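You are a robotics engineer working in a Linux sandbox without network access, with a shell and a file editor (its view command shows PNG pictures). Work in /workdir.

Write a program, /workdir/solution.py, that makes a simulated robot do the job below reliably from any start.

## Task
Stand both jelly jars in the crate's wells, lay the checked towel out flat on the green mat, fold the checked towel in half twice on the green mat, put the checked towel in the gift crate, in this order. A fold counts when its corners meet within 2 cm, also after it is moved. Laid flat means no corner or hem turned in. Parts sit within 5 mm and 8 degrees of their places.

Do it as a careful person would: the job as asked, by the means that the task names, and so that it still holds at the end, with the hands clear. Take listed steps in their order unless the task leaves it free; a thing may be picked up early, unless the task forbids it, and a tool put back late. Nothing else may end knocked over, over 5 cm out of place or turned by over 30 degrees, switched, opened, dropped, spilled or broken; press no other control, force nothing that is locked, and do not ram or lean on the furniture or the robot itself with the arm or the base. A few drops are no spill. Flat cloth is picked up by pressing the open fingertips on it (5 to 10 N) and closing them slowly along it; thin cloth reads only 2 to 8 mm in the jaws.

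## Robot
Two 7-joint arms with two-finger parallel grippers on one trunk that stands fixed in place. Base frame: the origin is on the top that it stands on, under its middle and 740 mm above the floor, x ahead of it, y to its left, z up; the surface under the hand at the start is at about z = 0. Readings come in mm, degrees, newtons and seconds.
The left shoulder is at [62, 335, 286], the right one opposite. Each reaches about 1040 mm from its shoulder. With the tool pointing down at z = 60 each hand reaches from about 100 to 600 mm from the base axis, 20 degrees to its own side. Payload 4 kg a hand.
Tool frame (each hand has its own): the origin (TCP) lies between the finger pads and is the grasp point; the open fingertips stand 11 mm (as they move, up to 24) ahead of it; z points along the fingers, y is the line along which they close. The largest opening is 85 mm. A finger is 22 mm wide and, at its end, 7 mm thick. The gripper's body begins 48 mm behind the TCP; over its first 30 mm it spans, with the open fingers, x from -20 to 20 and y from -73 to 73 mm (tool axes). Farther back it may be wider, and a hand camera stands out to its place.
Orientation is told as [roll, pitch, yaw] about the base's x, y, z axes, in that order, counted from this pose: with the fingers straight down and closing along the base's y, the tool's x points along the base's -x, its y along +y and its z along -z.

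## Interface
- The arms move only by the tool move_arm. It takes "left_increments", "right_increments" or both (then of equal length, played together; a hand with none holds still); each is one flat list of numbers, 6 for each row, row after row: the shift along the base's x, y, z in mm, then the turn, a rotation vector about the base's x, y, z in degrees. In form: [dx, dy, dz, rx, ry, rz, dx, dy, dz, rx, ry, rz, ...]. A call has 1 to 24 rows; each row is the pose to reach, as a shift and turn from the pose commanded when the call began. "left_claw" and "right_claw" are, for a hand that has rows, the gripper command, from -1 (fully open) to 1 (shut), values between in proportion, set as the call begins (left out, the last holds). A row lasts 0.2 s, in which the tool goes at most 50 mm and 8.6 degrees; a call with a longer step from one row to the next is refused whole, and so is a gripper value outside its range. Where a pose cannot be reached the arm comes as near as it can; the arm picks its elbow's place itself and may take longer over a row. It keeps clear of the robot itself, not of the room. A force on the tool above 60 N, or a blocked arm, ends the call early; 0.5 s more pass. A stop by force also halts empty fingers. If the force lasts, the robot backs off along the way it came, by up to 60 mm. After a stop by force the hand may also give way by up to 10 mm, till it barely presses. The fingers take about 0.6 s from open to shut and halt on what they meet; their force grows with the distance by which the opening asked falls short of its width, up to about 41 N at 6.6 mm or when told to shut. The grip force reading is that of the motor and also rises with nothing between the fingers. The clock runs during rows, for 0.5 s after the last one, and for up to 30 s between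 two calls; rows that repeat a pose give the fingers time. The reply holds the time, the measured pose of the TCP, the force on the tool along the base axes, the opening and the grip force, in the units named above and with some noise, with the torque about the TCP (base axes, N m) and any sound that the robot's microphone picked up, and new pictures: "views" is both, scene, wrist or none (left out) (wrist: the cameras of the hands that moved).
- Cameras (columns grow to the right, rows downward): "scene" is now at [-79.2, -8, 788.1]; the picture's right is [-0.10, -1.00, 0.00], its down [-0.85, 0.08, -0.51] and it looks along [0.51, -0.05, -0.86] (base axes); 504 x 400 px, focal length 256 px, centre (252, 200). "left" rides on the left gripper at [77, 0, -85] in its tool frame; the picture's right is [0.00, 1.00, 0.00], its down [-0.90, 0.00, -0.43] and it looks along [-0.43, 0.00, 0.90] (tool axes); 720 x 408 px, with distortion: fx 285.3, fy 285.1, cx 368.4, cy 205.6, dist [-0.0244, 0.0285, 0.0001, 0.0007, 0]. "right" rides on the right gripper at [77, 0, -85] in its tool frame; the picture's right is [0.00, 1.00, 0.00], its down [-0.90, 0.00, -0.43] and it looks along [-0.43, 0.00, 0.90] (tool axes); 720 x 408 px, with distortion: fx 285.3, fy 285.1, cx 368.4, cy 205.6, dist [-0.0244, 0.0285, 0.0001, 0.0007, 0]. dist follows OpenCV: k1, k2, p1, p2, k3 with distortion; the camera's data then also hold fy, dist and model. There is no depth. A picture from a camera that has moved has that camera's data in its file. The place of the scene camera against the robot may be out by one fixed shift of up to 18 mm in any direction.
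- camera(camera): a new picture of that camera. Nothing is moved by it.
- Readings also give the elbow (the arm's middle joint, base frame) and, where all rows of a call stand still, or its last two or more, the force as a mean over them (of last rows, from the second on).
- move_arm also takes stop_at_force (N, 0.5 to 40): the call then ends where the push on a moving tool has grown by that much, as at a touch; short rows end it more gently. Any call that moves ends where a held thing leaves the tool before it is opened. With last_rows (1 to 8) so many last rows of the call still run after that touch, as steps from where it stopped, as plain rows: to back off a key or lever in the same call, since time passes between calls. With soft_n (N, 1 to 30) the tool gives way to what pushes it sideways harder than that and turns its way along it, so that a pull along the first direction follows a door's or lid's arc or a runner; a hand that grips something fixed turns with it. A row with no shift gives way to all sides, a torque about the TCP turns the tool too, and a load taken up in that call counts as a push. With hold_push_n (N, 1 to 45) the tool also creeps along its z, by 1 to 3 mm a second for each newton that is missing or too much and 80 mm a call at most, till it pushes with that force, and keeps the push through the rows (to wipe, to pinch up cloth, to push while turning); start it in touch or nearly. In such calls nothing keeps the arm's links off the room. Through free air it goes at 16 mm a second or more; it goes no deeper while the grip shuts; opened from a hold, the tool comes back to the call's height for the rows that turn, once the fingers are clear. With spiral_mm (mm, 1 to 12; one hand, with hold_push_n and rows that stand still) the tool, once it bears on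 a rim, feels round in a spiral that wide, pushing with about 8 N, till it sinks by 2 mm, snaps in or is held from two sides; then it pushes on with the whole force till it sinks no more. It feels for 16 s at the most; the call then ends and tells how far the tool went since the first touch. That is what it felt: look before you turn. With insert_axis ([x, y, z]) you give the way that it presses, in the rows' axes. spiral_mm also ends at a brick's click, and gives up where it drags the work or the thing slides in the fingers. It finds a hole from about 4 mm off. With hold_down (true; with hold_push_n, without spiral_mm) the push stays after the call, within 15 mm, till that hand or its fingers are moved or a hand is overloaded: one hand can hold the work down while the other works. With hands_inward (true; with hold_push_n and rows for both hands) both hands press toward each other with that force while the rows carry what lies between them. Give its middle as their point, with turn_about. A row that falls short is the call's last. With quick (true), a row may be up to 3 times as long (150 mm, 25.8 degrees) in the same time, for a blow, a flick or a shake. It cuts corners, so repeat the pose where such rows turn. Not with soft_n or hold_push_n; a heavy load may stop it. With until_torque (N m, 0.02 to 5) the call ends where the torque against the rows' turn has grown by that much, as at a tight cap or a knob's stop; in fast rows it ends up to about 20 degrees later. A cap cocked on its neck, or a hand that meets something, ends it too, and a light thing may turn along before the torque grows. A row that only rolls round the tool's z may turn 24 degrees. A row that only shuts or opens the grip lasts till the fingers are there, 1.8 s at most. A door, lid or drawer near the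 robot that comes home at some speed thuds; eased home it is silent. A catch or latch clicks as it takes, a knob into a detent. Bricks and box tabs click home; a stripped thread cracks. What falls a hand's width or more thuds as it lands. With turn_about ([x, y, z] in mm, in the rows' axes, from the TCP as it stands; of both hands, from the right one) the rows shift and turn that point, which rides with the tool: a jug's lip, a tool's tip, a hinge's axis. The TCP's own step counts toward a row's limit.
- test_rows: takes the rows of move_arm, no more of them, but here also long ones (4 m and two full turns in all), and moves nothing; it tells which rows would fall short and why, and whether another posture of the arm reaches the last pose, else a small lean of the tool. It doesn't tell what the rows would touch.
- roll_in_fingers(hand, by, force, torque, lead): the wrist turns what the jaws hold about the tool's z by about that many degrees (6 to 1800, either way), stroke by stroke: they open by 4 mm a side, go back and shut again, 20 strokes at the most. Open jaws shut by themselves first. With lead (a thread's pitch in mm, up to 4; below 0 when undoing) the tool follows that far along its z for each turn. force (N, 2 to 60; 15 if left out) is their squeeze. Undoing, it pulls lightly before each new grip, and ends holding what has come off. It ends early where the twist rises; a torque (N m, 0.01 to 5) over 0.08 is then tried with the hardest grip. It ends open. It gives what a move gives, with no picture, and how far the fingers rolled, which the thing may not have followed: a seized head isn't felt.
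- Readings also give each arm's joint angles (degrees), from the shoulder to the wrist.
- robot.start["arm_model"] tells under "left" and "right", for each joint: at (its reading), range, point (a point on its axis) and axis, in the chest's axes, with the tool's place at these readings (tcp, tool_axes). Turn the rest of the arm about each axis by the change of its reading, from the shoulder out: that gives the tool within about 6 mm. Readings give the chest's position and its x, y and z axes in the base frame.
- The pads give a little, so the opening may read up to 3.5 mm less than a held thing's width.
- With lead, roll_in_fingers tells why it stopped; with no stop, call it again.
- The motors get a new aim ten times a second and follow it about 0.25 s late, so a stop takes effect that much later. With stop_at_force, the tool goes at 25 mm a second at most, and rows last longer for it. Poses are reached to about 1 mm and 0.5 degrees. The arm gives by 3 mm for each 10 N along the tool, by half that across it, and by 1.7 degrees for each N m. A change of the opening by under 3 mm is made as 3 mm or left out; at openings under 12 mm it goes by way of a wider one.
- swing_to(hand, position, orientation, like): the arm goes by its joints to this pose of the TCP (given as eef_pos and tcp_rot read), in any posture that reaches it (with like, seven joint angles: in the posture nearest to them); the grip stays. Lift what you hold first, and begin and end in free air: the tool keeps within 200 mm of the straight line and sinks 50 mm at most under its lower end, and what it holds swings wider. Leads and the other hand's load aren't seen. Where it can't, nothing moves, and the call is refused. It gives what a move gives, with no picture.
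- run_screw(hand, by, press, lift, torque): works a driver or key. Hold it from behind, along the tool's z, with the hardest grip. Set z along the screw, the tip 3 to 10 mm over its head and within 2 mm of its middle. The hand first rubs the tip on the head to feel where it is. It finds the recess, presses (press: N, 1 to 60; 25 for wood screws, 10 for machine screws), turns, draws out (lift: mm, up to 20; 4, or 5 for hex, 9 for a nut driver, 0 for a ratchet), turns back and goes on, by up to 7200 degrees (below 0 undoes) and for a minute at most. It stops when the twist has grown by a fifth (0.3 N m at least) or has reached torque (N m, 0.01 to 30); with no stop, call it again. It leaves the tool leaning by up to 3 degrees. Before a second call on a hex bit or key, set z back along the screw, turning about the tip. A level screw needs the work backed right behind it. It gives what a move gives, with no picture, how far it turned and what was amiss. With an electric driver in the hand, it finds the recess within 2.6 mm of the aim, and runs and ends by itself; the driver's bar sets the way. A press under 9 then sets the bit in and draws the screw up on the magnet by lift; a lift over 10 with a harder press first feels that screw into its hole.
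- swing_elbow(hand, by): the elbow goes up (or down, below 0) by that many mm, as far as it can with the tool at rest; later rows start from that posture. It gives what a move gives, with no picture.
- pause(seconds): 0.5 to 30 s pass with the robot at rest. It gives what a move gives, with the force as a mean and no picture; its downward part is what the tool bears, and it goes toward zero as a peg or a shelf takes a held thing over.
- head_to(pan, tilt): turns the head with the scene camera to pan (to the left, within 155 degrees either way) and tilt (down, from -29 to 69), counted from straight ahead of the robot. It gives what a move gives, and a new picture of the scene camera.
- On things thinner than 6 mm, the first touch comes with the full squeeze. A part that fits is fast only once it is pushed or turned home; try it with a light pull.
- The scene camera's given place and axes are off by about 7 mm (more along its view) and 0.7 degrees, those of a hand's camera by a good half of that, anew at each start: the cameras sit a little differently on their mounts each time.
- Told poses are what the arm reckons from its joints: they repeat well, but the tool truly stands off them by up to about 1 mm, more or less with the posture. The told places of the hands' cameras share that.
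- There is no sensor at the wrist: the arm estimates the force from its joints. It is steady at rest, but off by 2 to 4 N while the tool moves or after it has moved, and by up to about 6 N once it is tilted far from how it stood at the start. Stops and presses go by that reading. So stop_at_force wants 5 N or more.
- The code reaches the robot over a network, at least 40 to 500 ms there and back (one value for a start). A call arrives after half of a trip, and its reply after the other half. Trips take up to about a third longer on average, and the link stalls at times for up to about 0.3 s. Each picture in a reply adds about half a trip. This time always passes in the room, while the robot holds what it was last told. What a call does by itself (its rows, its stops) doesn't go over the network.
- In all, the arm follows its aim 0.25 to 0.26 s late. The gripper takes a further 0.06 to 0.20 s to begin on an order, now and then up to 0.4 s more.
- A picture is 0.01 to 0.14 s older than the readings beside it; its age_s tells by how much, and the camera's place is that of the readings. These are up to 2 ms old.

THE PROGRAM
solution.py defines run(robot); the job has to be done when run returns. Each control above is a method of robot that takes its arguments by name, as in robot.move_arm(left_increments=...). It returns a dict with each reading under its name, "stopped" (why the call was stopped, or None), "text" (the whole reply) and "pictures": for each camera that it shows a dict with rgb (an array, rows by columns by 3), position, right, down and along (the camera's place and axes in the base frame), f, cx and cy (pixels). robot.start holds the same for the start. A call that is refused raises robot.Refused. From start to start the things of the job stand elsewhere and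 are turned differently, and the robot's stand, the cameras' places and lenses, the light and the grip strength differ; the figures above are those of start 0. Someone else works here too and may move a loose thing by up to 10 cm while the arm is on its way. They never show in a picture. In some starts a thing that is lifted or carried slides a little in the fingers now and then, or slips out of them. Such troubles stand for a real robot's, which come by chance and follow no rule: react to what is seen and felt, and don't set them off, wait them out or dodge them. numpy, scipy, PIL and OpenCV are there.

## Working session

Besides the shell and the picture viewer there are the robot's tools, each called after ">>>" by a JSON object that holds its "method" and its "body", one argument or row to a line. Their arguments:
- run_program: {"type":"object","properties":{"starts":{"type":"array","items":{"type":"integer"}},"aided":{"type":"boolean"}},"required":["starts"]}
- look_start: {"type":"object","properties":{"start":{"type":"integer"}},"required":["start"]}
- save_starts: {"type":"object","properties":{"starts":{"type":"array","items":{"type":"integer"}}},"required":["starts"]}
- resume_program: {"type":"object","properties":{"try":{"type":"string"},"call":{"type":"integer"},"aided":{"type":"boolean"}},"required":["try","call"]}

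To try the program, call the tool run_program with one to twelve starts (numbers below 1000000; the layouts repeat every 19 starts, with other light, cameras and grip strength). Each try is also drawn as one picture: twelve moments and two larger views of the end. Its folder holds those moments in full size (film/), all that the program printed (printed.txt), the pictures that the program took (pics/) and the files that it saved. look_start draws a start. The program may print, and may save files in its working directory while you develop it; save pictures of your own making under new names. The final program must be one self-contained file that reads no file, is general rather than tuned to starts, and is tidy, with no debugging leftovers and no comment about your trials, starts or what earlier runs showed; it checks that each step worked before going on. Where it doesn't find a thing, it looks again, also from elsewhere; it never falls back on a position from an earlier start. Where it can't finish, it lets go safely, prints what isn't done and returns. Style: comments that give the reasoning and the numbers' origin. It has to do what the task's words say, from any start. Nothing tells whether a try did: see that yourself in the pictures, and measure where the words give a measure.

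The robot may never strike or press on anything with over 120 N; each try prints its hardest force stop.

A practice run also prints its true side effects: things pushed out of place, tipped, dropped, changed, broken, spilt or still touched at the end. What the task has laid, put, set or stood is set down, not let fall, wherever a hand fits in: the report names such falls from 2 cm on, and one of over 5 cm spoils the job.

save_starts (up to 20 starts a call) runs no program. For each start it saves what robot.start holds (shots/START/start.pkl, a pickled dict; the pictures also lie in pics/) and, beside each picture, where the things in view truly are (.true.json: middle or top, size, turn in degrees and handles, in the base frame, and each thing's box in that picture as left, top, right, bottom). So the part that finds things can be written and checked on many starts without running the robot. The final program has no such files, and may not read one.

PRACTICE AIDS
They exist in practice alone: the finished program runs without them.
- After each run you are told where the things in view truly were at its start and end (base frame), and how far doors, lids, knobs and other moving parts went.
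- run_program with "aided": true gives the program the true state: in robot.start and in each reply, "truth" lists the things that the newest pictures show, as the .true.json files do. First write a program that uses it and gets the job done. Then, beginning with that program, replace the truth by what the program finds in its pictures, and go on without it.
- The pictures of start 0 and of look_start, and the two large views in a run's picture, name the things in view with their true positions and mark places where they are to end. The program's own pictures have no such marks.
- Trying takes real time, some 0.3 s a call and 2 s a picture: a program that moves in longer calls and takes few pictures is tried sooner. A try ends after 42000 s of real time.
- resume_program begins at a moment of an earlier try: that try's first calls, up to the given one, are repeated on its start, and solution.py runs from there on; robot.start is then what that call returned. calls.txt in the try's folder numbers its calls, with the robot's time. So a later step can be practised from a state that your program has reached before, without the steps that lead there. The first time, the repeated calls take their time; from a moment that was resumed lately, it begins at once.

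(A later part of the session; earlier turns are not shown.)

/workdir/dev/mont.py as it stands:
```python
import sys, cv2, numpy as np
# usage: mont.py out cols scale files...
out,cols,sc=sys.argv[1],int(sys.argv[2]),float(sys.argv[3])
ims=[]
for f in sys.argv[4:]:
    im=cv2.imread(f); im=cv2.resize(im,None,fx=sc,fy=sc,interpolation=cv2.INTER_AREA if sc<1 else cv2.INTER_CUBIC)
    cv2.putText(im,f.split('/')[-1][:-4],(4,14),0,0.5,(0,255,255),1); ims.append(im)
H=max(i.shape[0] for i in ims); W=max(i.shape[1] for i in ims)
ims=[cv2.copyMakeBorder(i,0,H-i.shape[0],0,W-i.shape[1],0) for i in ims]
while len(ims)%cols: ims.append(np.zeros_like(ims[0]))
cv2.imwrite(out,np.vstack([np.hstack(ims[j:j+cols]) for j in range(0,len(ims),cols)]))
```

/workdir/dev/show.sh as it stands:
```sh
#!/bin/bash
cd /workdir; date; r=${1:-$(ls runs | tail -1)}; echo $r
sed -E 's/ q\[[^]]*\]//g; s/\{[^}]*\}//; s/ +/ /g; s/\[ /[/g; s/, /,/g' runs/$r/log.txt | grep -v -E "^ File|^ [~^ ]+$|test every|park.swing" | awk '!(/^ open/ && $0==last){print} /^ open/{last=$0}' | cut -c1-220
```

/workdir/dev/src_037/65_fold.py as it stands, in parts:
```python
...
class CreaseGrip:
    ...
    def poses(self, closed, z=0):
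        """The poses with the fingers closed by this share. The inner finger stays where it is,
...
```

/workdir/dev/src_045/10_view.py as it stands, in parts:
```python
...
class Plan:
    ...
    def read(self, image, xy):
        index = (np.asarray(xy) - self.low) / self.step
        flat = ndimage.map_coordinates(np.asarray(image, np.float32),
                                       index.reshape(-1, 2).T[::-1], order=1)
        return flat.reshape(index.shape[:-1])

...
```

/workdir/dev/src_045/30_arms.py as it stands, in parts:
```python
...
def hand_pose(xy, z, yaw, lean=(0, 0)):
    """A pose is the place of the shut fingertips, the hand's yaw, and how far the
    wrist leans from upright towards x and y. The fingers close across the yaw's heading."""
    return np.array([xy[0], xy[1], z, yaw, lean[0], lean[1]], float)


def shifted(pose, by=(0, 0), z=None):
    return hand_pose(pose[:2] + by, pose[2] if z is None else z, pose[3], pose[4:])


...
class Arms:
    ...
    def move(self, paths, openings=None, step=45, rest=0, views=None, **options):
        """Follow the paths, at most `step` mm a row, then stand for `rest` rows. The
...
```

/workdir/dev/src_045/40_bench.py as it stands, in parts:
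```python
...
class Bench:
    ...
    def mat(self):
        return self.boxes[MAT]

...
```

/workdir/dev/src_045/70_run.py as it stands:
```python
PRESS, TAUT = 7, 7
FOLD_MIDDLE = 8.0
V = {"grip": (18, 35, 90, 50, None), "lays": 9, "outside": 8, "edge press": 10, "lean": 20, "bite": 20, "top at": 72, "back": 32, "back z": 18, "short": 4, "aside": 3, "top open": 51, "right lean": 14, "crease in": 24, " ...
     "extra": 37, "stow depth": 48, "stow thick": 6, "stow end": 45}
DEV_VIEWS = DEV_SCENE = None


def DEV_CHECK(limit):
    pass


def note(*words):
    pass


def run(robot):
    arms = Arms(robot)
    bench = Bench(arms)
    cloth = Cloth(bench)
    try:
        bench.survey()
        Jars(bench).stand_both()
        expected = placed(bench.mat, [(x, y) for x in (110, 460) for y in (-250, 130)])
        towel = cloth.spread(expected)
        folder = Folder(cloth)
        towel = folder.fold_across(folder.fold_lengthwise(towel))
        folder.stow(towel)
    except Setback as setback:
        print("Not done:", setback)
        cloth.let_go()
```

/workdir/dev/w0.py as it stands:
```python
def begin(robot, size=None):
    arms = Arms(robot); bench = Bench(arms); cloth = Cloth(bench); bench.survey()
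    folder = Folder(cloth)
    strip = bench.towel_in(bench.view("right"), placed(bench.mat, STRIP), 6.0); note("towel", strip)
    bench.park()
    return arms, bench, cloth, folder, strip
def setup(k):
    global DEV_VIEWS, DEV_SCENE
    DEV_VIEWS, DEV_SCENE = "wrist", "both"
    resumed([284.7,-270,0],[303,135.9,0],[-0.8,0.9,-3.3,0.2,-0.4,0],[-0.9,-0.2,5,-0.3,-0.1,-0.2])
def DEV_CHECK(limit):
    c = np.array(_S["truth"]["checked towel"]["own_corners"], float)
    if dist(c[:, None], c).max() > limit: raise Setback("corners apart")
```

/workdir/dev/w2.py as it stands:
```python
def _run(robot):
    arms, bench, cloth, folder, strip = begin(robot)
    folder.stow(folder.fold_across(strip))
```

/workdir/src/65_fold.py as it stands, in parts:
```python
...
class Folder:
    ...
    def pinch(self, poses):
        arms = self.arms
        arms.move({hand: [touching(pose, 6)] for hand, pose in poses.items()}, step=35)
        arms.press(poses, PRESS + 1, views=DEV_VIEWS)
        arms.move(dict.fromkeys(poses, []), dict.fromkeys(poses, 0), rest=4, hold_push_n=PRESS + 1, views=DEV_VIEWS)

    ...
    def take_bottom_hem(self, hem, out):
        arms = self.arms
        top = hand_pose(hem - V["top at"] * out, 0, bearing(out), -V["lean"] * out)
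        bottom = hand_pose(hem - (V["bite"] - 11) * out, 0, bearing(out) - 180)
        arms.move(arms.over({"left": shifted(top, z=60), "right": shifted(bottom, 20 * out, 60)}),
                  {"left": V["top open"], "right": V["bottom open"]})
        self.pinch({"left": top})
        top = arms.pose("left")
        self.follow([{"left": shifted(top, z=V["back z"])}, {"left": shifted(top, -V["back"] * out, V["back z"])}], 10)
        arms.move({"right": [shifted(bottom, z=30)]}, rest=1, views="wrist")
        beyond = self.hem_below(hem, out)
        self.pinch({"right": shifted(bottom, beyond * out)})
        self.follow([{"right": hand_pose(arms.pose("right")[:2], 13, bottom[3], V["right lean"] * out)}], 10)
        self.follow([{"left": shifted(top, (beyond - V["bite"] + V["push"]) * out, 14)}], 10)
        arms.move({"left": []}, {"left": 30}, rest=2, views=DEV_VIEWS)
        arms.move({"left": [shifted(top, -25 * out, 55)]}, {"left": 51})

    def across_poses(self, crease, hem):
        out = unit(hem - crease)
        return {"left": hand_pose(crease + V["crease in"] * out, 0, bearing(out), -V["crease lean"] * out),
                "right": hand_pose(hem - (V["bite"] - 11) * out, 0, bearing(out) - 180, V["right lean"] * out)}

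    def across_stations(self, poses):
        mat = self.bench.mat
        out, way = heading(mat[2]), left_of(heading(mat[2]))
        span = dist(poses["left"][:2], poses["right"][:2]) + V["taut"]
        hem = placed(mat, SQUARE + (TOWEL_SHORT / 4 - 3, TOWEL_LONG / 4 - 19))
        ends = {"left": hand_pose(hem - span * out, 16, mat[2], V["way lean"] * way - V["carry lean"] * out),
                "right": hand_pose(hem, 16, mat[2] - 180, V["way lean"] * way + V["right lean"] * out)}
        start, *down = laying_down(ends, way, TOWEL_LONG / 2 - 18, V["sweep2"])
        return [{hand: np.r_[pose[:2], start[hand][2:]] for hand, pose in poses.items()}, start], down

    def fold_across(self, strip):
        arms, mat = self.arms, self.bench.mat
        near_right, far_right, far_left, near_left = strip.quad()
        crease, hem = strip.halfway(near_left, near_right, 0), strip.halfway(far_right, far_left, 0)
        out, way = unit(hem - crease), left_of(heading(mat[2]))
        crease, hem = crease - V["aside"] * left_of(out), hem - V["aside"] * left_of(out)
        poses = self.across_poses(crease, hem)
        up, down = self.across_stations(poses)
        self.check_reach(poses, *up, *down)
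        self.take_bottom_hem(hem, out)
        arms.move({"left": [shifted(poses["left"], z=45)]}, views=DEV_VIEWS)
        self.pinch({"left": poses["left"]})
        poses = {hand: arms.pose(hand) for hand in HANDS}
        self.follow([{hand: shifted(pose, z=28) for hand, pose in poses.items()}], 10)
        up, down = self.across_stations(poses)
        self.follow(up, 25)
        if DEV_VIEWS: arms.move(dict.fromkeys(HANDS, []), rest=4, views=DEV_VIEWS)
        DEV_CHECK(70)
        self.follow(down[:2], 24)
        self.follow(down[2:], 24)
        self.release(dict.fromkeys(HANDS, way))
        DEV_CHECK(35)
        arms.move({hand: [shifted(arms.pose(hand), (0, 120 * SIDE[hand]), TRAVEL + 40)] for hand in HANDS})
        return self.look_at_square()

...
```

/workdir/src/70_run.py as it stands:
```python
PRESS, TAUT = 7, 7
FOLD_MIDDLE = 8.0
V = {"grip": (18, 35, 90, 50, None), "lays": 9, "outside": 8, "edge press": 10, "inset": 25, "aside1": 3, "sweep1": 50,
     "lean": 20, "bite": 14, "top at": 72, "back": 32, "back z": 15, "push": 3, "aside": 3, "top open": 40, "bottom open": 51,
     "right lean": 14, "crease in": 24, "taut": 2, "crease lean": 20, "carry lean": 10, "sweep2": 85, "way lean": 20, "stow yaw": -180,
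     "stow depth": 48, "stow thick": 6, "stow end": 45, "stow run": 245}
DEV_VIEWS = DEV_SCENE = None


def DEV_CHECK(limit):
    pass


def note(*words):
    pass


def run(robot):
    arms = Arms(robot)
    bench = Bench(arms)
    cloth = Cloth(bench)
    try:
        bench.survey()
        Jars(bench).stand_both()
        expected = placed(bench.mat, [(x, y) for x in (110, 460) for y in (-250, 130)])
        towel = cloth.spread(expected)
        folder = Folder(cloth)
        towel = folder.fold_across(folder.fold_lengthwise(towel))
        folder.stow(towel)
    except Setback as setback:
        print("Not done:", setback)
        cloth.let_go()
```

View /workdir/view/m.png

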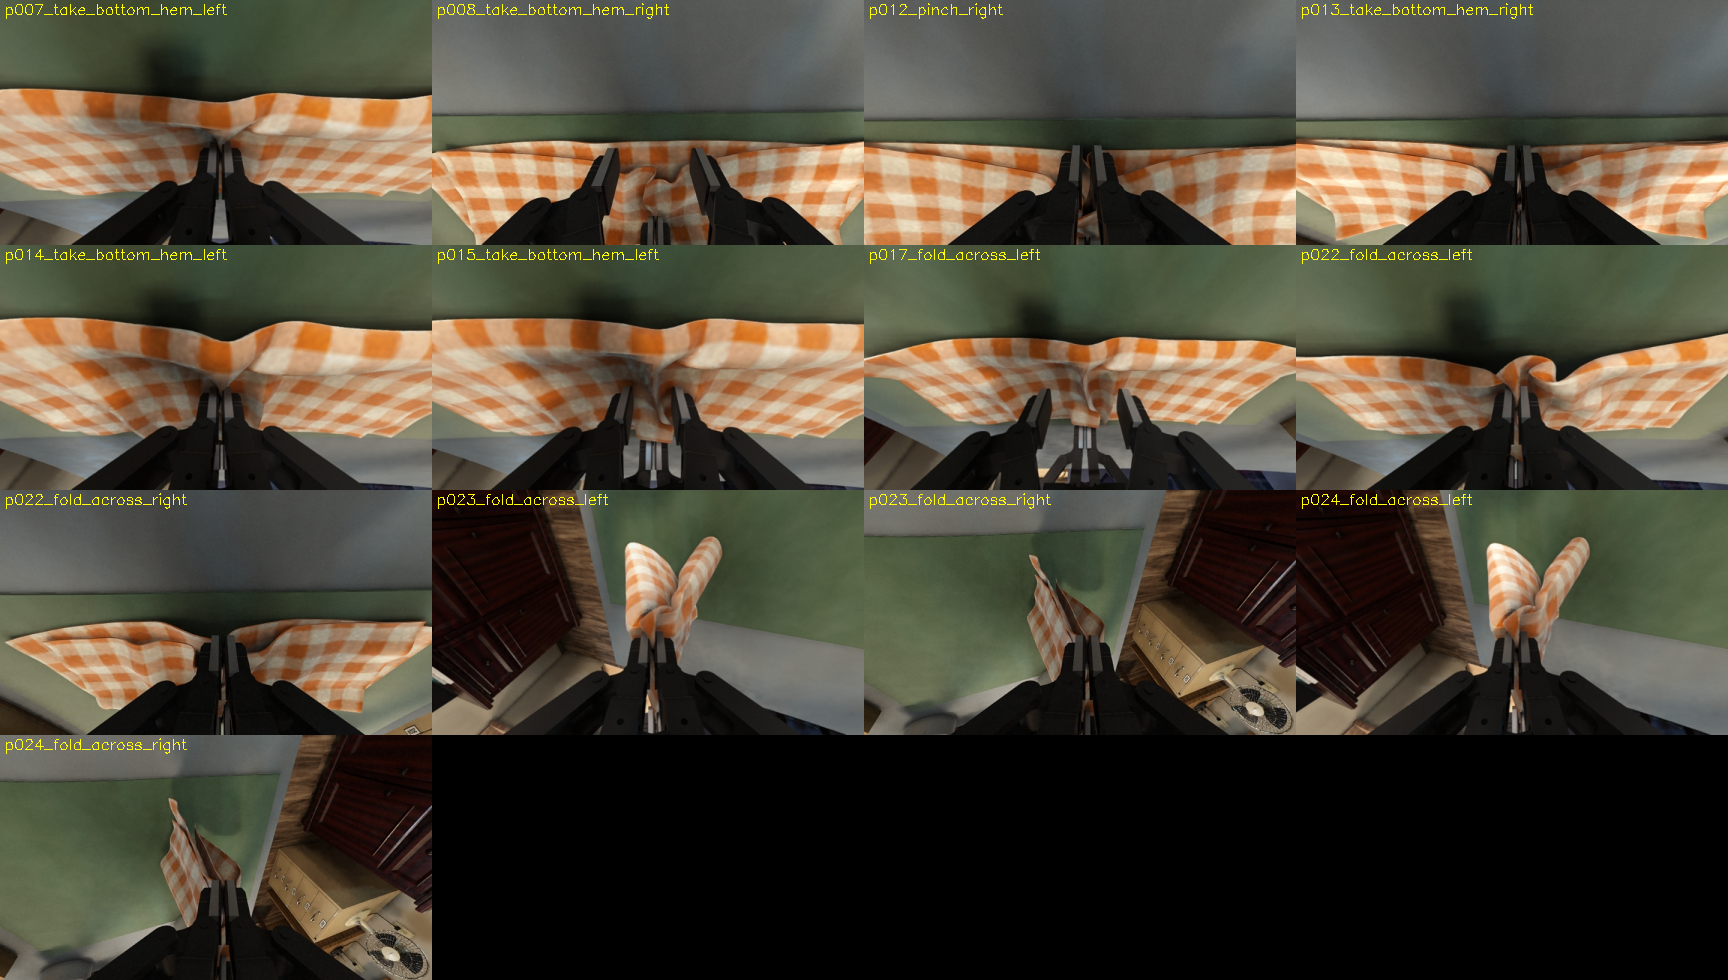

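```bash
cd /workdir; cat dev/folds.py | head -30; python3 dev/folds.py 037_start7 037_start18 037_start2 037_start3 037_start4 037_start5 037_start9 037_start11 037_start10 037_start1 2>&1 | cut -c1-200 | head -90; sed -n '/def page_turn/,/def stow/p;/def fold_across/,/def stow/p' dev/src_037/65_fold.py | head -60
```

```text
import sys,re,numpy as np
# corners in the order near-right, far-right, far-left, near-left of the flat towel; relative to the mat's crease point
for run in sys.argv[1:]:
    L=open(f'/workdir/runs/{run}/log.txt').read().split('\n'); mat=None; order=None; last=''; print(run)
    for i,l in enumerate(L):
        if l.startswith('NOTE survey'): mat=np.array(re.findall(r'\] \[(.*?)\]',l)[0].split()[:2],float)
        m=re.match(r'(\d+) (\S+) t ',l)
        if m: last=m[1]+' '+m[2].split('.')[-1][:12]+' w'+'/'.join(re.findall(r' w(\S+)',l)); name=m[2]
        o=re.search(r'own (.*?\]\])',l)
        if not o: continue
        c=np.array(eval(o[1]),float)
        if l.startswith('TOWEL') and float(l.split()[3])>.9:
            d=c[:,:2]-c[:,:2].mean(0); order=np.argsort(np.arctan2(d[:,1],d[:,0])); flat=(c[order]-[*mat,0]).astype(int).tolist(); continue
        if order is None or not(re.search('fold|stow|straddle|release',name) or (l.startswith('TOWEL') and flat is None)): continue
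        if flat: print('  flat',str(flat).replace(' ','')); flat=None
        c=c[order]-[*mat,0]; D=np.linalg.norm(c[:,None]-c,axis=-1)
        print(f"  {'look' if l.startswith('TOWEL') else last:30s}",str(c.astype(int).tolist()).replace(' ',''),f'r{D[0,1]:.0f} l{D[2,3]:.0f} max{D.max():.0f}')
037_start7
  flat [[-114,-206,4],[180,-212,3],[175,218,6],[-116,214,3]]
  69 fold_lengthw w2.4/2.4       [[-91,-212,4],[157,-212,3],[152,219,7],[-93,220,3]] r249 l246 max500
  70 fold_lengthw w2.4/2.4       [[200,-254,16],[206,-258,16],[211,173,19],[202,171,18]] r7 l9 max431
  71 fold_lengthw w2.4/2.4       [[162,-257,3],[170,-258,5],[170,173,10],[167,175,6]] r8 l5 max433
  73 release w36.5               [[162,-257,3],[170,-258,5],[168,173,10],[165,175,6]] r8 l5 max433
  75 fold_across w2.4            [[201,69,19],[183,94,25],[168,173,10],[165,175,6]] r31 l5 max113
  76 fold_across w2.9            [[176,147,3],[164,179,5],[168,174,5],[165,175,3]] r34 l4 max34
  78 release w35.5               [[176,153,3],[162,180,7],[167,175,6],[165,175,4]] r31 l3 max31
  look                           [[176,153,3],[162,180,7],[167,175,6],[165,175,4]] r31 l3 max31
  86 straddle w53.3/52.1         [[176,153,3],[162,180,7],[167,175,7],[165,175,4]] r31 l4 max31
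  90 straddle w7.2/5.3           [[178,166,3],[162,181,7],[168,176,6],[165,176,4]] r22 l4 max22
  91 straddle w4.3/2.9           [[164,174,4],[149,190,7],[156,185,6],[162,179,3]] r22 l9 max22
  92 stow w4.3/2.9               [[139,178,5],[132,199,7],[135,195,7],[141,185,3]] r22 l12 max22
  93 stow w4.1/2.9               [[75,238,5],[92,253,11],[91,251,9],[86,242,3]] r23 l12 max23
  94 stow w4.1/2.9               [[79,286,46],[100,301,50],[101,302,49],[94,287,44]] r26 l17 max27
  95 stow w4.3/2.9               [[78,332,7],[101,347,10],[102,349,9],[96,335,6]] r28 l16 max29
  97 release w36.0/35.5          [[75,332,8],[98,346,10],[100,348,10],[93,334,6]] r27 l16 max30
  98 look w85.2/85.2             [[75,332,8],[98,346,10],[100,348,10],[93,334,6]] r27 l16 max30
037_start18
  flat [[-122,-208,7],[171,-214,3],[175,214,6],[-115,221,3]]
  90 fold_lengthw w3.0/2.2       [[-100,-211,7],[146,-217,3],[154,214,6],[-94,223,3]] r247 l249 max503
  91 fold_lengthw w3.0/2.2       [[204,-257,16],[213,-259,21],[208,171,20],[203,177,14]] r10 l10 max437
  92 fold_lengthw w3.0/2.2       [[170,-258,3],[170,-257,6],[168,173,9],[170,178,4]] r3 l7 max437
  94 release w35.5               [[170,-258,3],[170,-257,6],[166,173,9],[169,178,4]] r3 l8 max437
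  96 fold_across w2.2            [[209,75,24],[171,93,28],[166,173,9],[169,178,4]] r42 l8 max112
  97 fold_across w2.2            [[172,173,12],[153,187,3],[165,178,6],[169,178,4]] r25 l4 max25
  99 release w36.3               [[170,176,12],[150,189,3],[165,178,6],[169,178,5]] r25 l4 max25
  look                           [[170,176,12],[150,189,3],[165,178,6],[169,178,5]] r25 l4 max25
  107 straddle w53.3/54.0        [[170,176,12],[150,189,3],[165,178,6],[169,178,5]] r25 l4 max25
  111 straddle w4.8/12.6         [[172,183,12],[153,197,3],[170,187,6],[172,187,4]] r25 l3 max25
  112 straddle w4.1/11.5         [[169,185,12],[156,198,3],[173,187,7],[175,188,4]] r20 l4 max21
  113 stow w4.1/11.1             [[149,184,12],[142,200,3],[156,181,10],[159,181,5]] r20 l6 max26
  114 stow w4.1/2.2              [[84,239,11],[97,251,4],[87,230,10],[88,227,6]] r19 l5 max26
  115 stow w4.1/2.2              [[88,280,50],[102,289,43],[87,275,22],[88,279,13]] r18 l10 max37
  116 stow w4.1/2.2              [[84,330,15],[100,338,6],[87,319,13],[87,317,9]] r20 l4 max25
  118 release w35.9/36.3         [[79,334,15],[94,342,6],[80,323,14],[81,321,9]] r19 l5 max25
  119 look w85.1/85.1            [[79,334,15],[94,342,6],[80,323,14],[81,321,9]] r19 l5 max25
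037_start2
037_start3
  flat [[-119,-205,8],[170,-212,7],[174,214,7],[-119,214,3]]
  72 fold_lengthw w2.5/2.8       [[-97,-209,8],[145,-215,3],[152,215,7],[-94,223,3]] r243 l247 max499
  73 fold_lengthw w2.5/2.8       [[198,-256,18],[211,-259,18],[214,166,16],[208,174,17]] r13 l10 max433
  74 fold_lengthw w2.5/2.8       [[167,-257,3],[168,-258,7],[170,169,9],[166,177,6]] r4 l9 max435
  76 release w36.3               [[167,-257,3],[168,-258,7],[169,169,9],[165,177,6]] r4 l9 max435
  78 fold_across w2.8            [[211,66,21],[204,82,25],[169,169,9],[165,177,6]] r18 l9 max121
  79 fold_across w3.1            [[172,172,10],[157,188,4],[168,173,6],[165,177,3]] r23 l6 max23
  81 release w36.0               [[170,174,11],[155,189,4],[168,173,6],[165,177,3]] r22 l6 max22
  look                           [[170,174,11],[155,189,4],[168,173,6],[165,177,3]] r22 l6 max22
  89 straddle w52.7/53.6         [[170,174,11],[154,189,4],[168,173,6],[165,177,3]] r23 l6 max23
  93 straddle w11.5/10.8         [[167,177,12],[154,191,3],[169,175,7],[166,178,3]] r21 l6 max22
  94 straddle w9.3/9.9           [[153,184,12],[142,196,3],[160,179,10],[159,181,6]] r19 l5 max26
  95 stow w9.3/9.6               [[134,194,10],[126,211,3],[138,188,8],[138,191,3]] r20 l6 max26
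  96 stow w8.7/3.1               [[88,254,12],[98,274,7],[88,248,8],[90,250,3]] r23 l6 max28
  97 stow w8.7/3.1               [[98,313,30],[112,317,9],[101,309,25],[102,308,23]] r26 l2 max26
  98 stow w9.3/3.1               [[91,347,16],[106,359,6],[94,341,13],[95,340,7]] r22 l6 max23
  100 release w36.0/36.0         [[89,343,15],[106,354,7],[93,337,13],[94,336,7]] r22 l6 max22
  101 look w85.2/85.2            [[89,343,15],[106,354,7],[93,337,13],[94,336,7]] r22 l6 max22
037_start4
  flat [[-113,-205,10],[178,-209,4],[174,220,5],[-118,218,3]]
  105 fold_lengthw w2.9/2.3      [[-91,-211,10],[154,-210,4],[154,220,5],[-95,225,3]] r246 l250 max502
  106 fold_lengthw w2.9/2.3      [[188,-254,18],[195,-255,20],[205,173,14],[197,180,14]] r7 l11 max435
  107 fold_lengthw w2.9/2.3      [[168,-257,3],[169,-254,5],[172,173,6],[169,181,3]] r4 l9 max438
  109 release w36.0              [[168,-257,3],[169,-254,6],[171,173,6],[169,181,3]] r4 l9 max438
  111 fold_across w2.3           [[191,70,17],[182,88,24],[171,173,6],[169,181,3]] r21 l9 max114
  112 fold_across w2.3           [[182,149,11],[157,138,6],[171,174,6],[169,181,3]] r28 l8 max45
  114 release w36.4              [[182,148,11],[157,138,7],[171,174,6],[169,181,3]] r27 l8 max45
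  look                           [[182,148,11],[157,138,7],[171,174,6],[169,181,3]] r27 l8 max45
  122 straddle w52.4/52.7        [[183,146,11],[158,138,6],[171,174,6],[169,181,3]] r27 l8 max44
  126 straddle w12.8/3.6         [[187,144,11],[163,137,6],[177,173,6],[173,180,3]] r25 l9 max44
  127 straddle w12.1/2.3         [[184,141,13],[162,134,7],[182,162,6],[179,169,3]] r24 l8 max39
  128 stow w12.4/2.3             [[144,139,11],[120,144,6],[149,158,7],[149,164,3]] r25 l7 max35
  129 stow w12.4/2.3             [[50,217,10],[47,242,6],[65,220,6],[70,224,3]] r25 l7 max29
  130 stow w12.4/2.3             [[49,264,47],[62,288,47],[64,279,16],[66,282,13]] r27 l5 max42
  131 stow w12.4/2.3             [[50,317,15],[67,340,12],[65,314,9],[64,316,6]] r29 l4 max29
  133 release w36.4/36.4         [[54,321,14],[71,346,12],[70,320,9],[69,321,6]] r30 l3 max30
  134 look w85.1/85.1            [[54,321,14],[71,346,12],[70,320,9],[69,321,6]] r30 l3 max30
037_start5
037_start9
037_start11
  flat [[-111,-207,3],[178,-201,3],[175,226,3],[-110,212,12]]
  103 fold_lengthw w2.3/2.3      [[-83,-211,3],[158,-191,3],[121,236,3],[-89,220,14]] r243 l212 max493
  104 fold_lengthw w2.3/2.3      [[202,-259,18],[224,-238,24],[198,183,72],[202,170,20]] r31 l54 max446
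  105 fold_lengthw w2.9/2.3      [[164,-259,10],[169,-241,6],[121,184,6],[157,171,3]] r19 l38 max446
  107 release w35.9              [[164,-259,10],[169,-241,6],[122,183,6],[157,171,3]] r19 l37 max445
  109 fold_across w2.3           [[229,73,32],[200,84,30],[122,183,6],[157,171,3]] r31 l37 max156
  110 fold_across w2.9           [[176,168,3],[145,129,7],[114,189,4],[158,173,3]] r50 l47 max68
  112 release w35.6              [[174,169,3],[145,129,7],[114,189,4],[158,173,3]] r50 l47 max68
  look                           [[174,169,3],[145,129,7],[114,189,4],[158,173,3]] r50 l47 max68
037_start10
    def fold_across(self, half):
        arms, mat = self.arms, self.bench.mat
        arms.move(arms.over({"left": self.bench.parked("left")}))
        path = []
        for x, y, z in V["page"]:
            out = np.array([x + 19, y * half / 192])
            azimuth = mat[2] + (bearing(out) if z > 20 else 90)
            rise = np.degrees(np.arctan2(z - 18, np.linalg.norm(out)))
            path.append({"right": hand_pose(placed(mat, CREASE + out), z, azimuth - 180, -V["lean share"] * rise * heading(azimuth))})
        self.follow(path[:4], 25)
        self.follow(path[4:], 25)
        self.release(["right"], -heading(mat[2]))
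        return self.look()

    def look(self):
        corners = CREASE + [(x, y) for x in (-25, TOWEL_SHORT / 2 + 25) for y in (-30, TOWEL_LONG / 2 + 30)]
        towel = self.bench.look_at_towel(placed(self.bench.mat, corners), 10.0)
        note("towel", towel)
        self.cloth.misfit(towel, (TOWEL_SHORT / 2, TOWEL_LONG / 2))
        return towel

    def straddle(self, grip):
        arms = self.arms
        arms.move(arms.over(grip.poses(0, 70)), dict.fromkeys(HANDS, grip.opening))
        arms.move({hand: [touching(pose, 6)] for hand, pose in grip.poses(0).items()}, step=35)
        arms.move(dict.fromkeys(HANDS, []), rest=3, hold_push_n=V["edge press"], views=DEV_VIEWS)
        for closed in (0.22, 0.45, 0.7, 1):
            arms.move({hand: [shifted(pose, z=arms.pose(hand)[2])] for hand, pose in grip.poses(closed).items()},
                      dict.fromkeys(HANDS, grip.opening * (1 - closed)), rest=1 + 2 * (closed == 1),
                      hold_push_n=V["edge press"], views=DEV_VIEWS if closed == 1 else None)
        self.follow([{hand: shifted(arms.pose(hand), -8 * grip.inward, 26) for hand in HANDS}], 15)

    def stow(self, towel):
```

```bash
cd /workdir; python3 - <<'EOF'
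p='src/65_fold.py'; s=open(p).read()
s=s.replace('''(beyond - V["bite"] + V["push"]) * out, 14)}], 10)
        arms.move({"left": []}''','''-V["short"] * out, 14)}], 10)
        if not V["repinch"]:
            return
        arms.move({"left": []}''')
s=s.replace('''        arms.move({"left": [shifted(poses["left"], z=45)]}, views=DEV_VIEWS)
        self.pinch({"left": poses["left"]})
''','''        if V["repinch"]:
            arms.move({"left": [shifted(poses["left"], z=45)]}, views=DEV_VIEWS)
            self.pinch({"left": poses["left"]})
''')
s=s.replace('''ends = {"left": hand_pose(hem - span * out, 16, mat[2]''','''ends = {"left": hand_pose(hem - span * out, 16 - V["lower"], mat[2]''')
s=s.replace('''        return {"left": hand_pose(crease + V["crease in"] * out,''','''        return {"left": hand_pose(crease + V["crease in"] * out if V["repinch"] else hem - V["top at"] * out,''')
s=s.replace("DEV_CHECK(70)","DEV_CHECK(90)")
open(p,'w').write(s)
p='src/70_run.py'; s=open(p).read()
s=s.replace('"push": 3,','"short": 4, "repinch": False, "lower": 5,').replace('"bite": 14','"bite": 16').replace('"bottom open": 51','"bottom open": 56').replace('"carry lean": 10','"carry lean": 20').replace('"taut": 2','"taut": 0').replace('"back z": 15','"back z": 18')
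open(p,'w').write(s)
EOF
dev/build.sh "dev/w0.py dev/w2.py"
```

```text
1682 solution.py
```

>>> {"method": "resume_program", "body": {
  "try": "039_start7",
  "call": 79,
  "aided": true
}}

```text
start 7: the program ran to its end; ended at 254 s after 17 calls; force stops 0; side effects: gift towel is still touched; picture: runs/050_start7/film.png
truly, at the start (base frame, mm): cactus jelly jar middle [473.0, 343.0, 41.0], turned 130.0 degrees; cactus jelly jar middle [281.0, 343.0, 41.0], turned -121.0 degrees; checked towel middle [612.0, -312.0, 19.0], its own corners [[735.0, -411.0, 16.0], [636.0, -414.0, 5.0], [522.0, -248.0, 1.0], [665.0, -242.0, 24.0]], 22% lying open; green mat top [285.0, -270.0, 2.0], turned 90.0 degrees; gift crate top [269.0, 135.0, 5.0], turned 90.0 degrees; gift crate middle [303.0, 135.0, 20.0], turned 90.0 degrees
truly, at the end (base frame, mm): cactus jelly jar middle [281.0, 343.0, 41.0], turned -121.0 degrees; checked towel middle [409.0, -342.0, 128.0], its own corners [[489.0, -325.0, 24.0], [408.0, -286.0, 17.0], [497.0, -342.0, 78.0], [495.0, -343.0, 52.0]], 9% lying open; green mat top [285.0, -270.0, 2.0], turned 90.0 degrees; gift crate top [269.0, 135.0, 5.0], turned 90.0 degrees
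0.49 | _run
    folder.stow(folder.fold_across(strip))
                ~~~~~~~~~~~~~~~~~~^^^^^^^
  File "solution.py", line 1508, in fold_across
    DEV_CHECK(90)
    ~~~~~~~~~^^^^
  File "solution.py", line 1679, in DEV_CHECK
    if dist(c[:, None], c).max() > limit: raise Setback("corners apart")
                                          ^^^^^^^^^^^^^^^^^^^^^^^^^^^^^^
<run_path>.Setback: corners apart
 | sim 253s wall 396s
```

```bash
cd /workdir; dev/show.sh | grep -v -E "pinch|press|straddle t"; r=runs/$(ls runs | tail -1); python3 dev/mont.py view/m.png 4 0.6 $(ls $r/p0*.png | grep -v -E "press|look_left|pinch_left" | head -24)
```

```text
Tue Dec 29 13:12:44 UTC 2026
050_start7
TOWEL 0 area 0.49 open 0.5 top 19.0 own [[447,-39,3],[451,-41,9],[451,-472,5],[444,-471,3]] d03 432 d12 431 d01 7 d23 7 dmax 433
3 fold_across.take_bottom_hem t 221.6 l:[388.7 -259.1 59.3 -0.5 -20.3 -0.1] F[-0.2,-0.9,-0.5] w39.6 r:[474.9 -259.7 59.9 -180.4 0.2 -0.1] F[-0.9,0.9,0.0] w56.4
7 fold_across.take_bottom_hem t 232.8 l:[360.3 -258.1 12.5 -0.6 -19.7 0.3] F[-0.7,0.2,0.7] w1.9
 open 0.5 top 27.0 own [[443,-42,8],[453,-76,8],[453,-442,4],[443,-470,3]] d03 428 d12 366 d01 35 d23 30 dmax 428
8 fold_across.take_bottom_hem t 233.9 r:[455.5 -259.2 30. -180.5 -0.1 -0.1] F[1.0,0.3,1.1] w56.4
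 open 0.5 top 27.0 own [[443,-42,8],[453,-76,8],[453,-442,5],[443,-470,3]] d03 428 d12 366 d01 35 d23 30 dmax 428
NOTE hem [-3.9 -3.9 -4. -4. -3.9 -3.9 -3.9 -3.9 -3.8 -3.8 -3.8 -3.8 -3.9] 13
13 fold_across.take_bottom_hem t 246.3 r:[451.1 -258.8 9.5 -180.9 14.1 -0.6] F[-1.2,-0.5,-0.9] w2.4
 open 0.46 top 32.0 own [[467,-63,8],[472,-98,8],[477,-410,4],[472,-437,3]] d03 374 d12 312 d01 35 d23 27 dmax 374
14 fold_across.take_bottom_hem t 247.5 l:[390. -258.2 13.1 -0.5 -19.6 0.3] F[-1.5,-0.1,1.0] w1.9
 open 0.44 top 39.0 own [[467,-63,8],[472,-97,8],[478,-416,3],[472,-437,3]] d03 374 d12 319 d01 34 d23 22 dmax 374
15 fold_across t 248.5 l:[390.3 -257.8 28.9 -0.5 -19.7 0.3] F[-1.2,0.2,-1.0] w1.9 r:[450.9 -259. 28.4 -180.9 14.1 -0.5] F[-1.2,0.4,-0.6] w2.4
 open 0.44 top 53.0 own [[468,-65,8],[473,-99,8],[479,-414,3],[474,-435,3]] d03 370 d12 315 d01 34 d23 22 dmax 370
16 fold_across t 251.8 l:[394.1 -340. 218.9 -0.1 -20.1 20. ] F[-0.7,0.7,1.3] w1.9 r:[456.1 -340.1 223.7 -179.8 14.1 19.8] F[-2.2,2.7,0.4] w2.4
 open 0.09 top 243.0 own [[491,-339,24],[420,-292,17],[497,-347,78],[494,-349,52]] d03 30 d12 113 d01 85 d23 26 dmax 113
17 fold_across t 253.4 l:[394.4 -339.7 218.7 -0. -20. 20. ] F[-0.9,0.7,1.1] w1.9 r:[456.3 -340.1 223.6 -179.8 14.1 19.8] F[-2.1,2.6,0.5] w2.4
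 open 0.09 top 243.0 own [[487,-320,24],[405,-284,18],[497,-342,78],[495,-342,52]] d03 36 d12 124 d01 90 d23 26 dmax 124
Traceback (most recent call last):
<run_path>.Setback: corners apart
```

View /workdir/view/m.png

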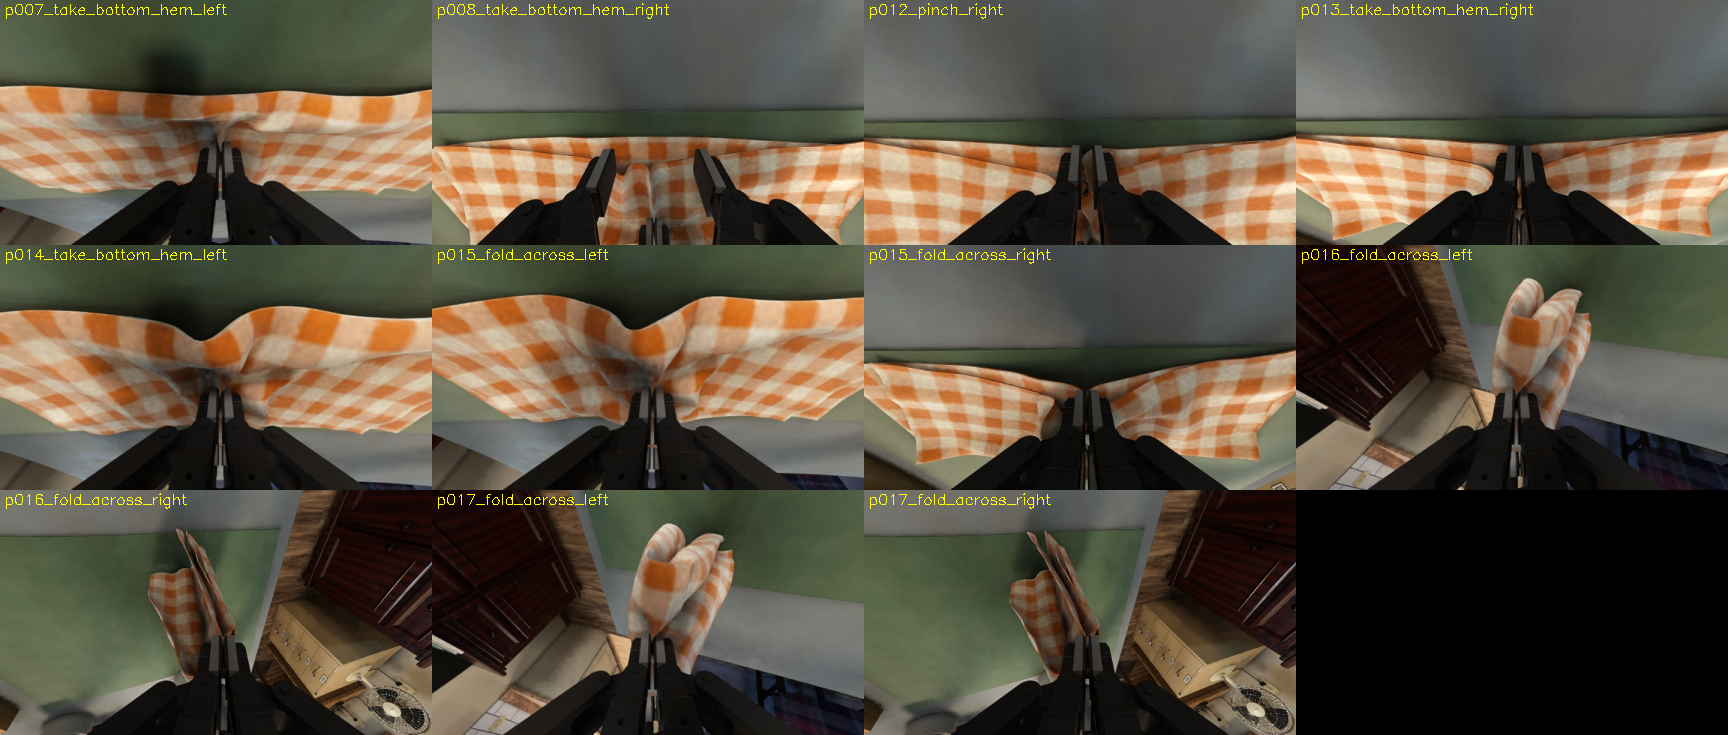

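```bash
cd /workdir; for r in $(ls runs | grep -E "^0(0[7-9]|[12][0-9]|3[0-4])_"); do f=runs/$r/log.txt; tags=$(grep -oE "^[0-9]+ [a-zA-Z_0-9.<>]+" $f | awk '{print $2}' | tr '.' '\n' | grep -v -E "test|look|park|swing|over|module" | awk '!s[$0]++' | tr '\n' ' ' | cut -c1-90); echo "$r: $tags"; grep -E "^TOWEL" $f | tail -2 | sed -E 's/, /,/g' | cut -c1-170; done
```

```text
007_start5: survey search let_go 
008_start5: pinch let_go 
TOWEL 8 area 0.98 open 0.98 top 15.0 own [[174,-423,5],[456,-417,3],[461,10,13],[183,3,3]] d03 426 d12 427 d01 282 d23 278 dmax 520
009_start5: pinch fold_lengthwise fold_across let_go 
TOWEL 2 area 0.97 open 0.98 top 15.0 own [[174,-423,5],[456,-417,3],[461,10,13],[183,3,3]] d03 426 d12 427 d01 282 d23 278 dmax 520
TOWEL 13 area 0.44 open 0.46 top 33.0 own [[515,-371,24],[466,-416,3],[464,9,8],[463,-13,33]] d03 362 d12 425 d01 70 d23 33 dmax 425
010_start5: pinch fold_lengthwise fold_across let_go 
TOWEL 2 area 0.97 open 0.98 top 15.0 own [[174,-423,5],[456,-417,3],[461,10,13],[183,3,3]] d03 426 d12 427 d01 282 d23 278 dmax 520
TOWEL 14 area 0.50 open 0.51 top 21.0 own [[444,-401,6],[456,-417,3],[468,9,8],[453,-3,16]] d03 398 d12 426 d01 20 d23 21 dmax 426
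011_start5: fold1 tidy middle_fold pinch2 let_go 
TOWEL 2 area 0.97 open 0.98 top 15.0 own [[174,-423,5],[456,-417,3],[461,10,13],[183,3,3]] d03 426 d12 427 d01 282 d23 278 dmax 520
012_start5: fold1 tidy middle_fold pinch2 fold2 
TOWEL 14 area 0.48 open 0.5 top 18.0 own [[316,-431,13],[318,-428,9],[311,6,3],[312,-7,9]] d03 424 d12 434 d01 5 d23 14 dmax 437
TOWEL 26 area 0.26 open 0.27 top 48.0 own [[274,-266,3],[403,-331,11],[383,-151,3],[304,-244,9]] d03 38 d12 181 d01 145 d23 122 dmax 181
013_start5: fold2b pinch2 stow2 
TOWEL 18 area 0.28 open 0.29 top 35.0 own [[314,-4,21],[334,-197,12],[311,6,3],[311,-7,5]] d03 17 d12 204 d01 194 d23 13 dmax 204
TOWEL 34 area 0.14 open 0.18 top 88.0 own [[325,49,16],[271,182,18],[243,92,6],[364,51,1]] d03 42 d12 95 d01 144 d23 128 dmax 162
014_start5: fold2b pinch2 stow2 
TOWEL 17 area 0.24 open 0.26 top 44.0 own [[310,3,21],[353,-93,44],[311,5,3],[311,-6,5]] d03 18 d12 114 d01 108 d23 11 dmax 114
TOWEL 33 area 0.36 open 0.26 top 34.0 own [[376,229,10],[355,240,12],[340,256,6],[362,257,6]] d03 32 d12 23 d01 24 d23 22 dmax 45
015_start5: foldB1 tidy pinch2 let_go 
TOWEL 2 area 0.97 open 0.98 top 15.0 own [[174,-423,5],[456,-417,3],[461,10,13],[183,3,3]] d03 426 d12 427 d01 282 d23 278 dmax 520
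TOWEL 17 area 0.51 open 0.52 top 16.0 own [[163,-199,16],[453,-200,3],[463,-195,3],[169,-198,10]] d03 9 d12 11 d01 290 d23 294 dmax 300
016_start5: foldZ2 pinch2 releaseZ stowZ let_go 
TOWEL 0 area 0.51 open 0.52 top 16.0 own [[163,-199,16],[453,-200,3],[463,-195,3],[169,-198,10]] d03 9 d12 11 d01 290 d23 294 dmax 300
TOWEL 18 area 0.28 open 0.33 top 35.0 own [[249,-166,3],[262,-86,27],[254,-70,6],[258,-170,3]] d03 10 d12 28 d01 85 d23 100 dmax 100
017_start5: let_go 
TOWEL 0 area 0.51 open 0.52 top 16.0 own [[163,-199,16],[453,-200,3],[463,-195,3],[169,-198,10]] d03 9 d12 11 d01 290 d23 294 dmax 300
018_start0: 
019_start5: foldZ2 pinch2 let_go 
TOWEL 0 area 0.51 open 0.52 top 16.0 own [[163,-199,16],[453,-200,3],[463,-195,3],[169,-198,10]] d03 9 d12 11 d01 290 d23 294 dmax 300
020_start5: foldZ2 straddle releaseZ carry stowZ let_go 
TOWEL 19 area 0.23 open 0.25 top 31.0 own [[249,-128,3],[254,-137,13],[261,-135,9],[276,-152,3]] d03 36 d12 8 d01 14 d23 23 dmax 36
TOWEL 35 area 0.27 open 0.28 top 21.0 own [[241,-95,3],[252,-109,8],[257,-115,6],[267,-143,3]] d03 55 d12 8 d01 18 d23 30 dmax 55
021_start5: foldE1 tidy hang_and_lay pinch2 foldE2 carry straddle let_go 
TOWEL 15 area 0.25 open 0.49 top 36.0 own [[193,47,3],[477,-4,11],[468,10,10],[181,7,4]] d03 42 d12 17 d01 289 d23 287 dmax 296
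TOWEL 26 area 0.26 open 0.28 top 43.0 own [[268,-133,3],[428,-39,3],[226,-112,3],[239,-123,3]] d03 31 d12 215 d01 186 d23 17 dmax 215
022_start5: probe let_go 
TOWEL 0 area 0.51 open 0.52 top 16.0 own [[163,-199,16],[453,-200,3],[463,-195,3],[169,-198,10]] d03 9 d12 11 d01 290 d23 294 dmax 300
023_start5: foldE1 tidy hang_and_lay pinch3 slide foldE2 carry straddle stowZ releaseZ 
TOWEL 33 area 0.29 open 0.3 top 40.0 own [[314,-187,3],[363,-45,5],[255,-114,3],[265,-127,3]] d03 77 d12 128 d01 150 d23 16 dmax 150
TOWEL 50 area 0.50 open 0.3 top 54.0 own [[292,56,9],[320,68,1],[168,108,6],[191,109,8]] d03 114 d12 157 d01 31 d23 23 dmax 157
024_start5: probeT2 pinch3 carry straddle stowZ releaseZ 
TOWEL 24 area 0.27 open 0.29 top 48.0 own [[298,-166,3],[369,-50,9],[253,-117,3],[268,-126,10]] d03 50 d12 134 d01 136 d23 19 dmax 136
TOWEL 41 area 0.49 open 0.33 top 47.0 own [[328,47,3],[347,49,3],[161,118,6],[194,121,8]] d03 153 d12 198 d01 19 d23 33 dmax 198
025_start5: fold_first tidy release fold_second straddle let_go 
TOWEL 2 area 0.97 open 0.98 top 15.0 own [[174,-423,5],[456,-417,3],[461,10,13],[183,3,3]] d03 426 d12 427 d01 282 d23 278 dmax 520
TOWEL 16 area 0.50 open 0.51 top 19.0 own [[209,40,16],[207,-248,3],[212,-258,3],[215,35,10]] d03 10 d12 11 d01 288 d23 293 dmax 298
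026_start5: fold_first tidy release fold_second straddle shake_down stow 
TOWEL 48 area 0.31 open 0.33 top 31.0 own [[333,-186,3],[295,-188,3],[255,-150,3],[260,-99,11]] d03 114 d12 55 d01 38 d23 52 dmax 114
TOWEL 62 area 0.53 open 0.33 top 69.0 own [[330,94,58],[295,81,69],[178,88,6],[186,162,8]] d03 167 d12 133 d01 39 d23 74 dmax 167
027_start5: foldL tidy page_turn let_go 
TOWEL 2 area 0.97 open 0.98 top 15.0 own [[174,-423,5],[456,-417,3],[461,10,13],[183,3,3]] d03 426 d12 427 d01 282 d23 278 dmax 520
028_start5: page_turn let_go 
TOWEL 12 area 0.25 open 0.26 top 28.0 own [[266,10,6],[257,9,11],[246,24,3],[246,14,5]] d03 20 d12 20 d01 10 d23 10 dmax 25
029_start5: shake straddle release let_go 
TOWEL 0 area 0.24 open 0.26 top 28.0 own [[266,10,6],[257,9,11],[246,24,3],[246,14,5]] d03 20 d12 20 d01 10 d23 10 dmax 25
TOWEL 17 area 0.25 open 0.26 top 29.0 own [[263,16,8],[272,2,9],[243,5,3],[243,0,5]] d03 26 d12 30 d01 17 d23 5 dmax 30
030_start5: page_turn stow straddle release 
TOWEL 9 area 0.25 open 0.27 top 24.0 own [[250,27,15],[237,14,10],[248,27,3],[253,17,4]] d03 15 d12 18 d01 19 d23 11 dmax 19
031_start5: fold_lengthwise tidy release fold_across stow straddle 
TOWEL 2 area 0.97 open 0.98 top 15.0 own [[174,-423,5],[456,-417,3],[461,10,13],[183,3,3]] d03 426 d12 427 d01 282 d23 278 dmax 520
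TOWEL 21 area 0.25 open 0.26 top 22.0 own [[456,-44,15],[442,-42,11],[450,-41,12],[451,-45,9]] d03 8 d12 8 d01 15 d23 5 dmax 15
032_start5: 
TOWEL 2 area 0.25 open 0.26 top 22.0 own [[456,-44,15],[442,-42,11],[450,-41,12],[451,-45,9]] d03 8 d12 8 d01 15 d23 5 dmax 15
033_start5: 
TOWEL 2 area 0.25 open 0.26 top 22.0 own [[456,-44,15],[442,-42,11],[450,-41,12],[451,-45,9]] d03 8 d12 8 d01 15 d23 5 dmax 15
034_start5: stow straddle release 
TOWEL 2 area 0.25 open 0.26 top 22.0 own [[456,-44,15],[442,-42,11],[450,-41,12],[451,-45,9]] d03 8 d12 8 d01 15 d23 5 dmax 15
```

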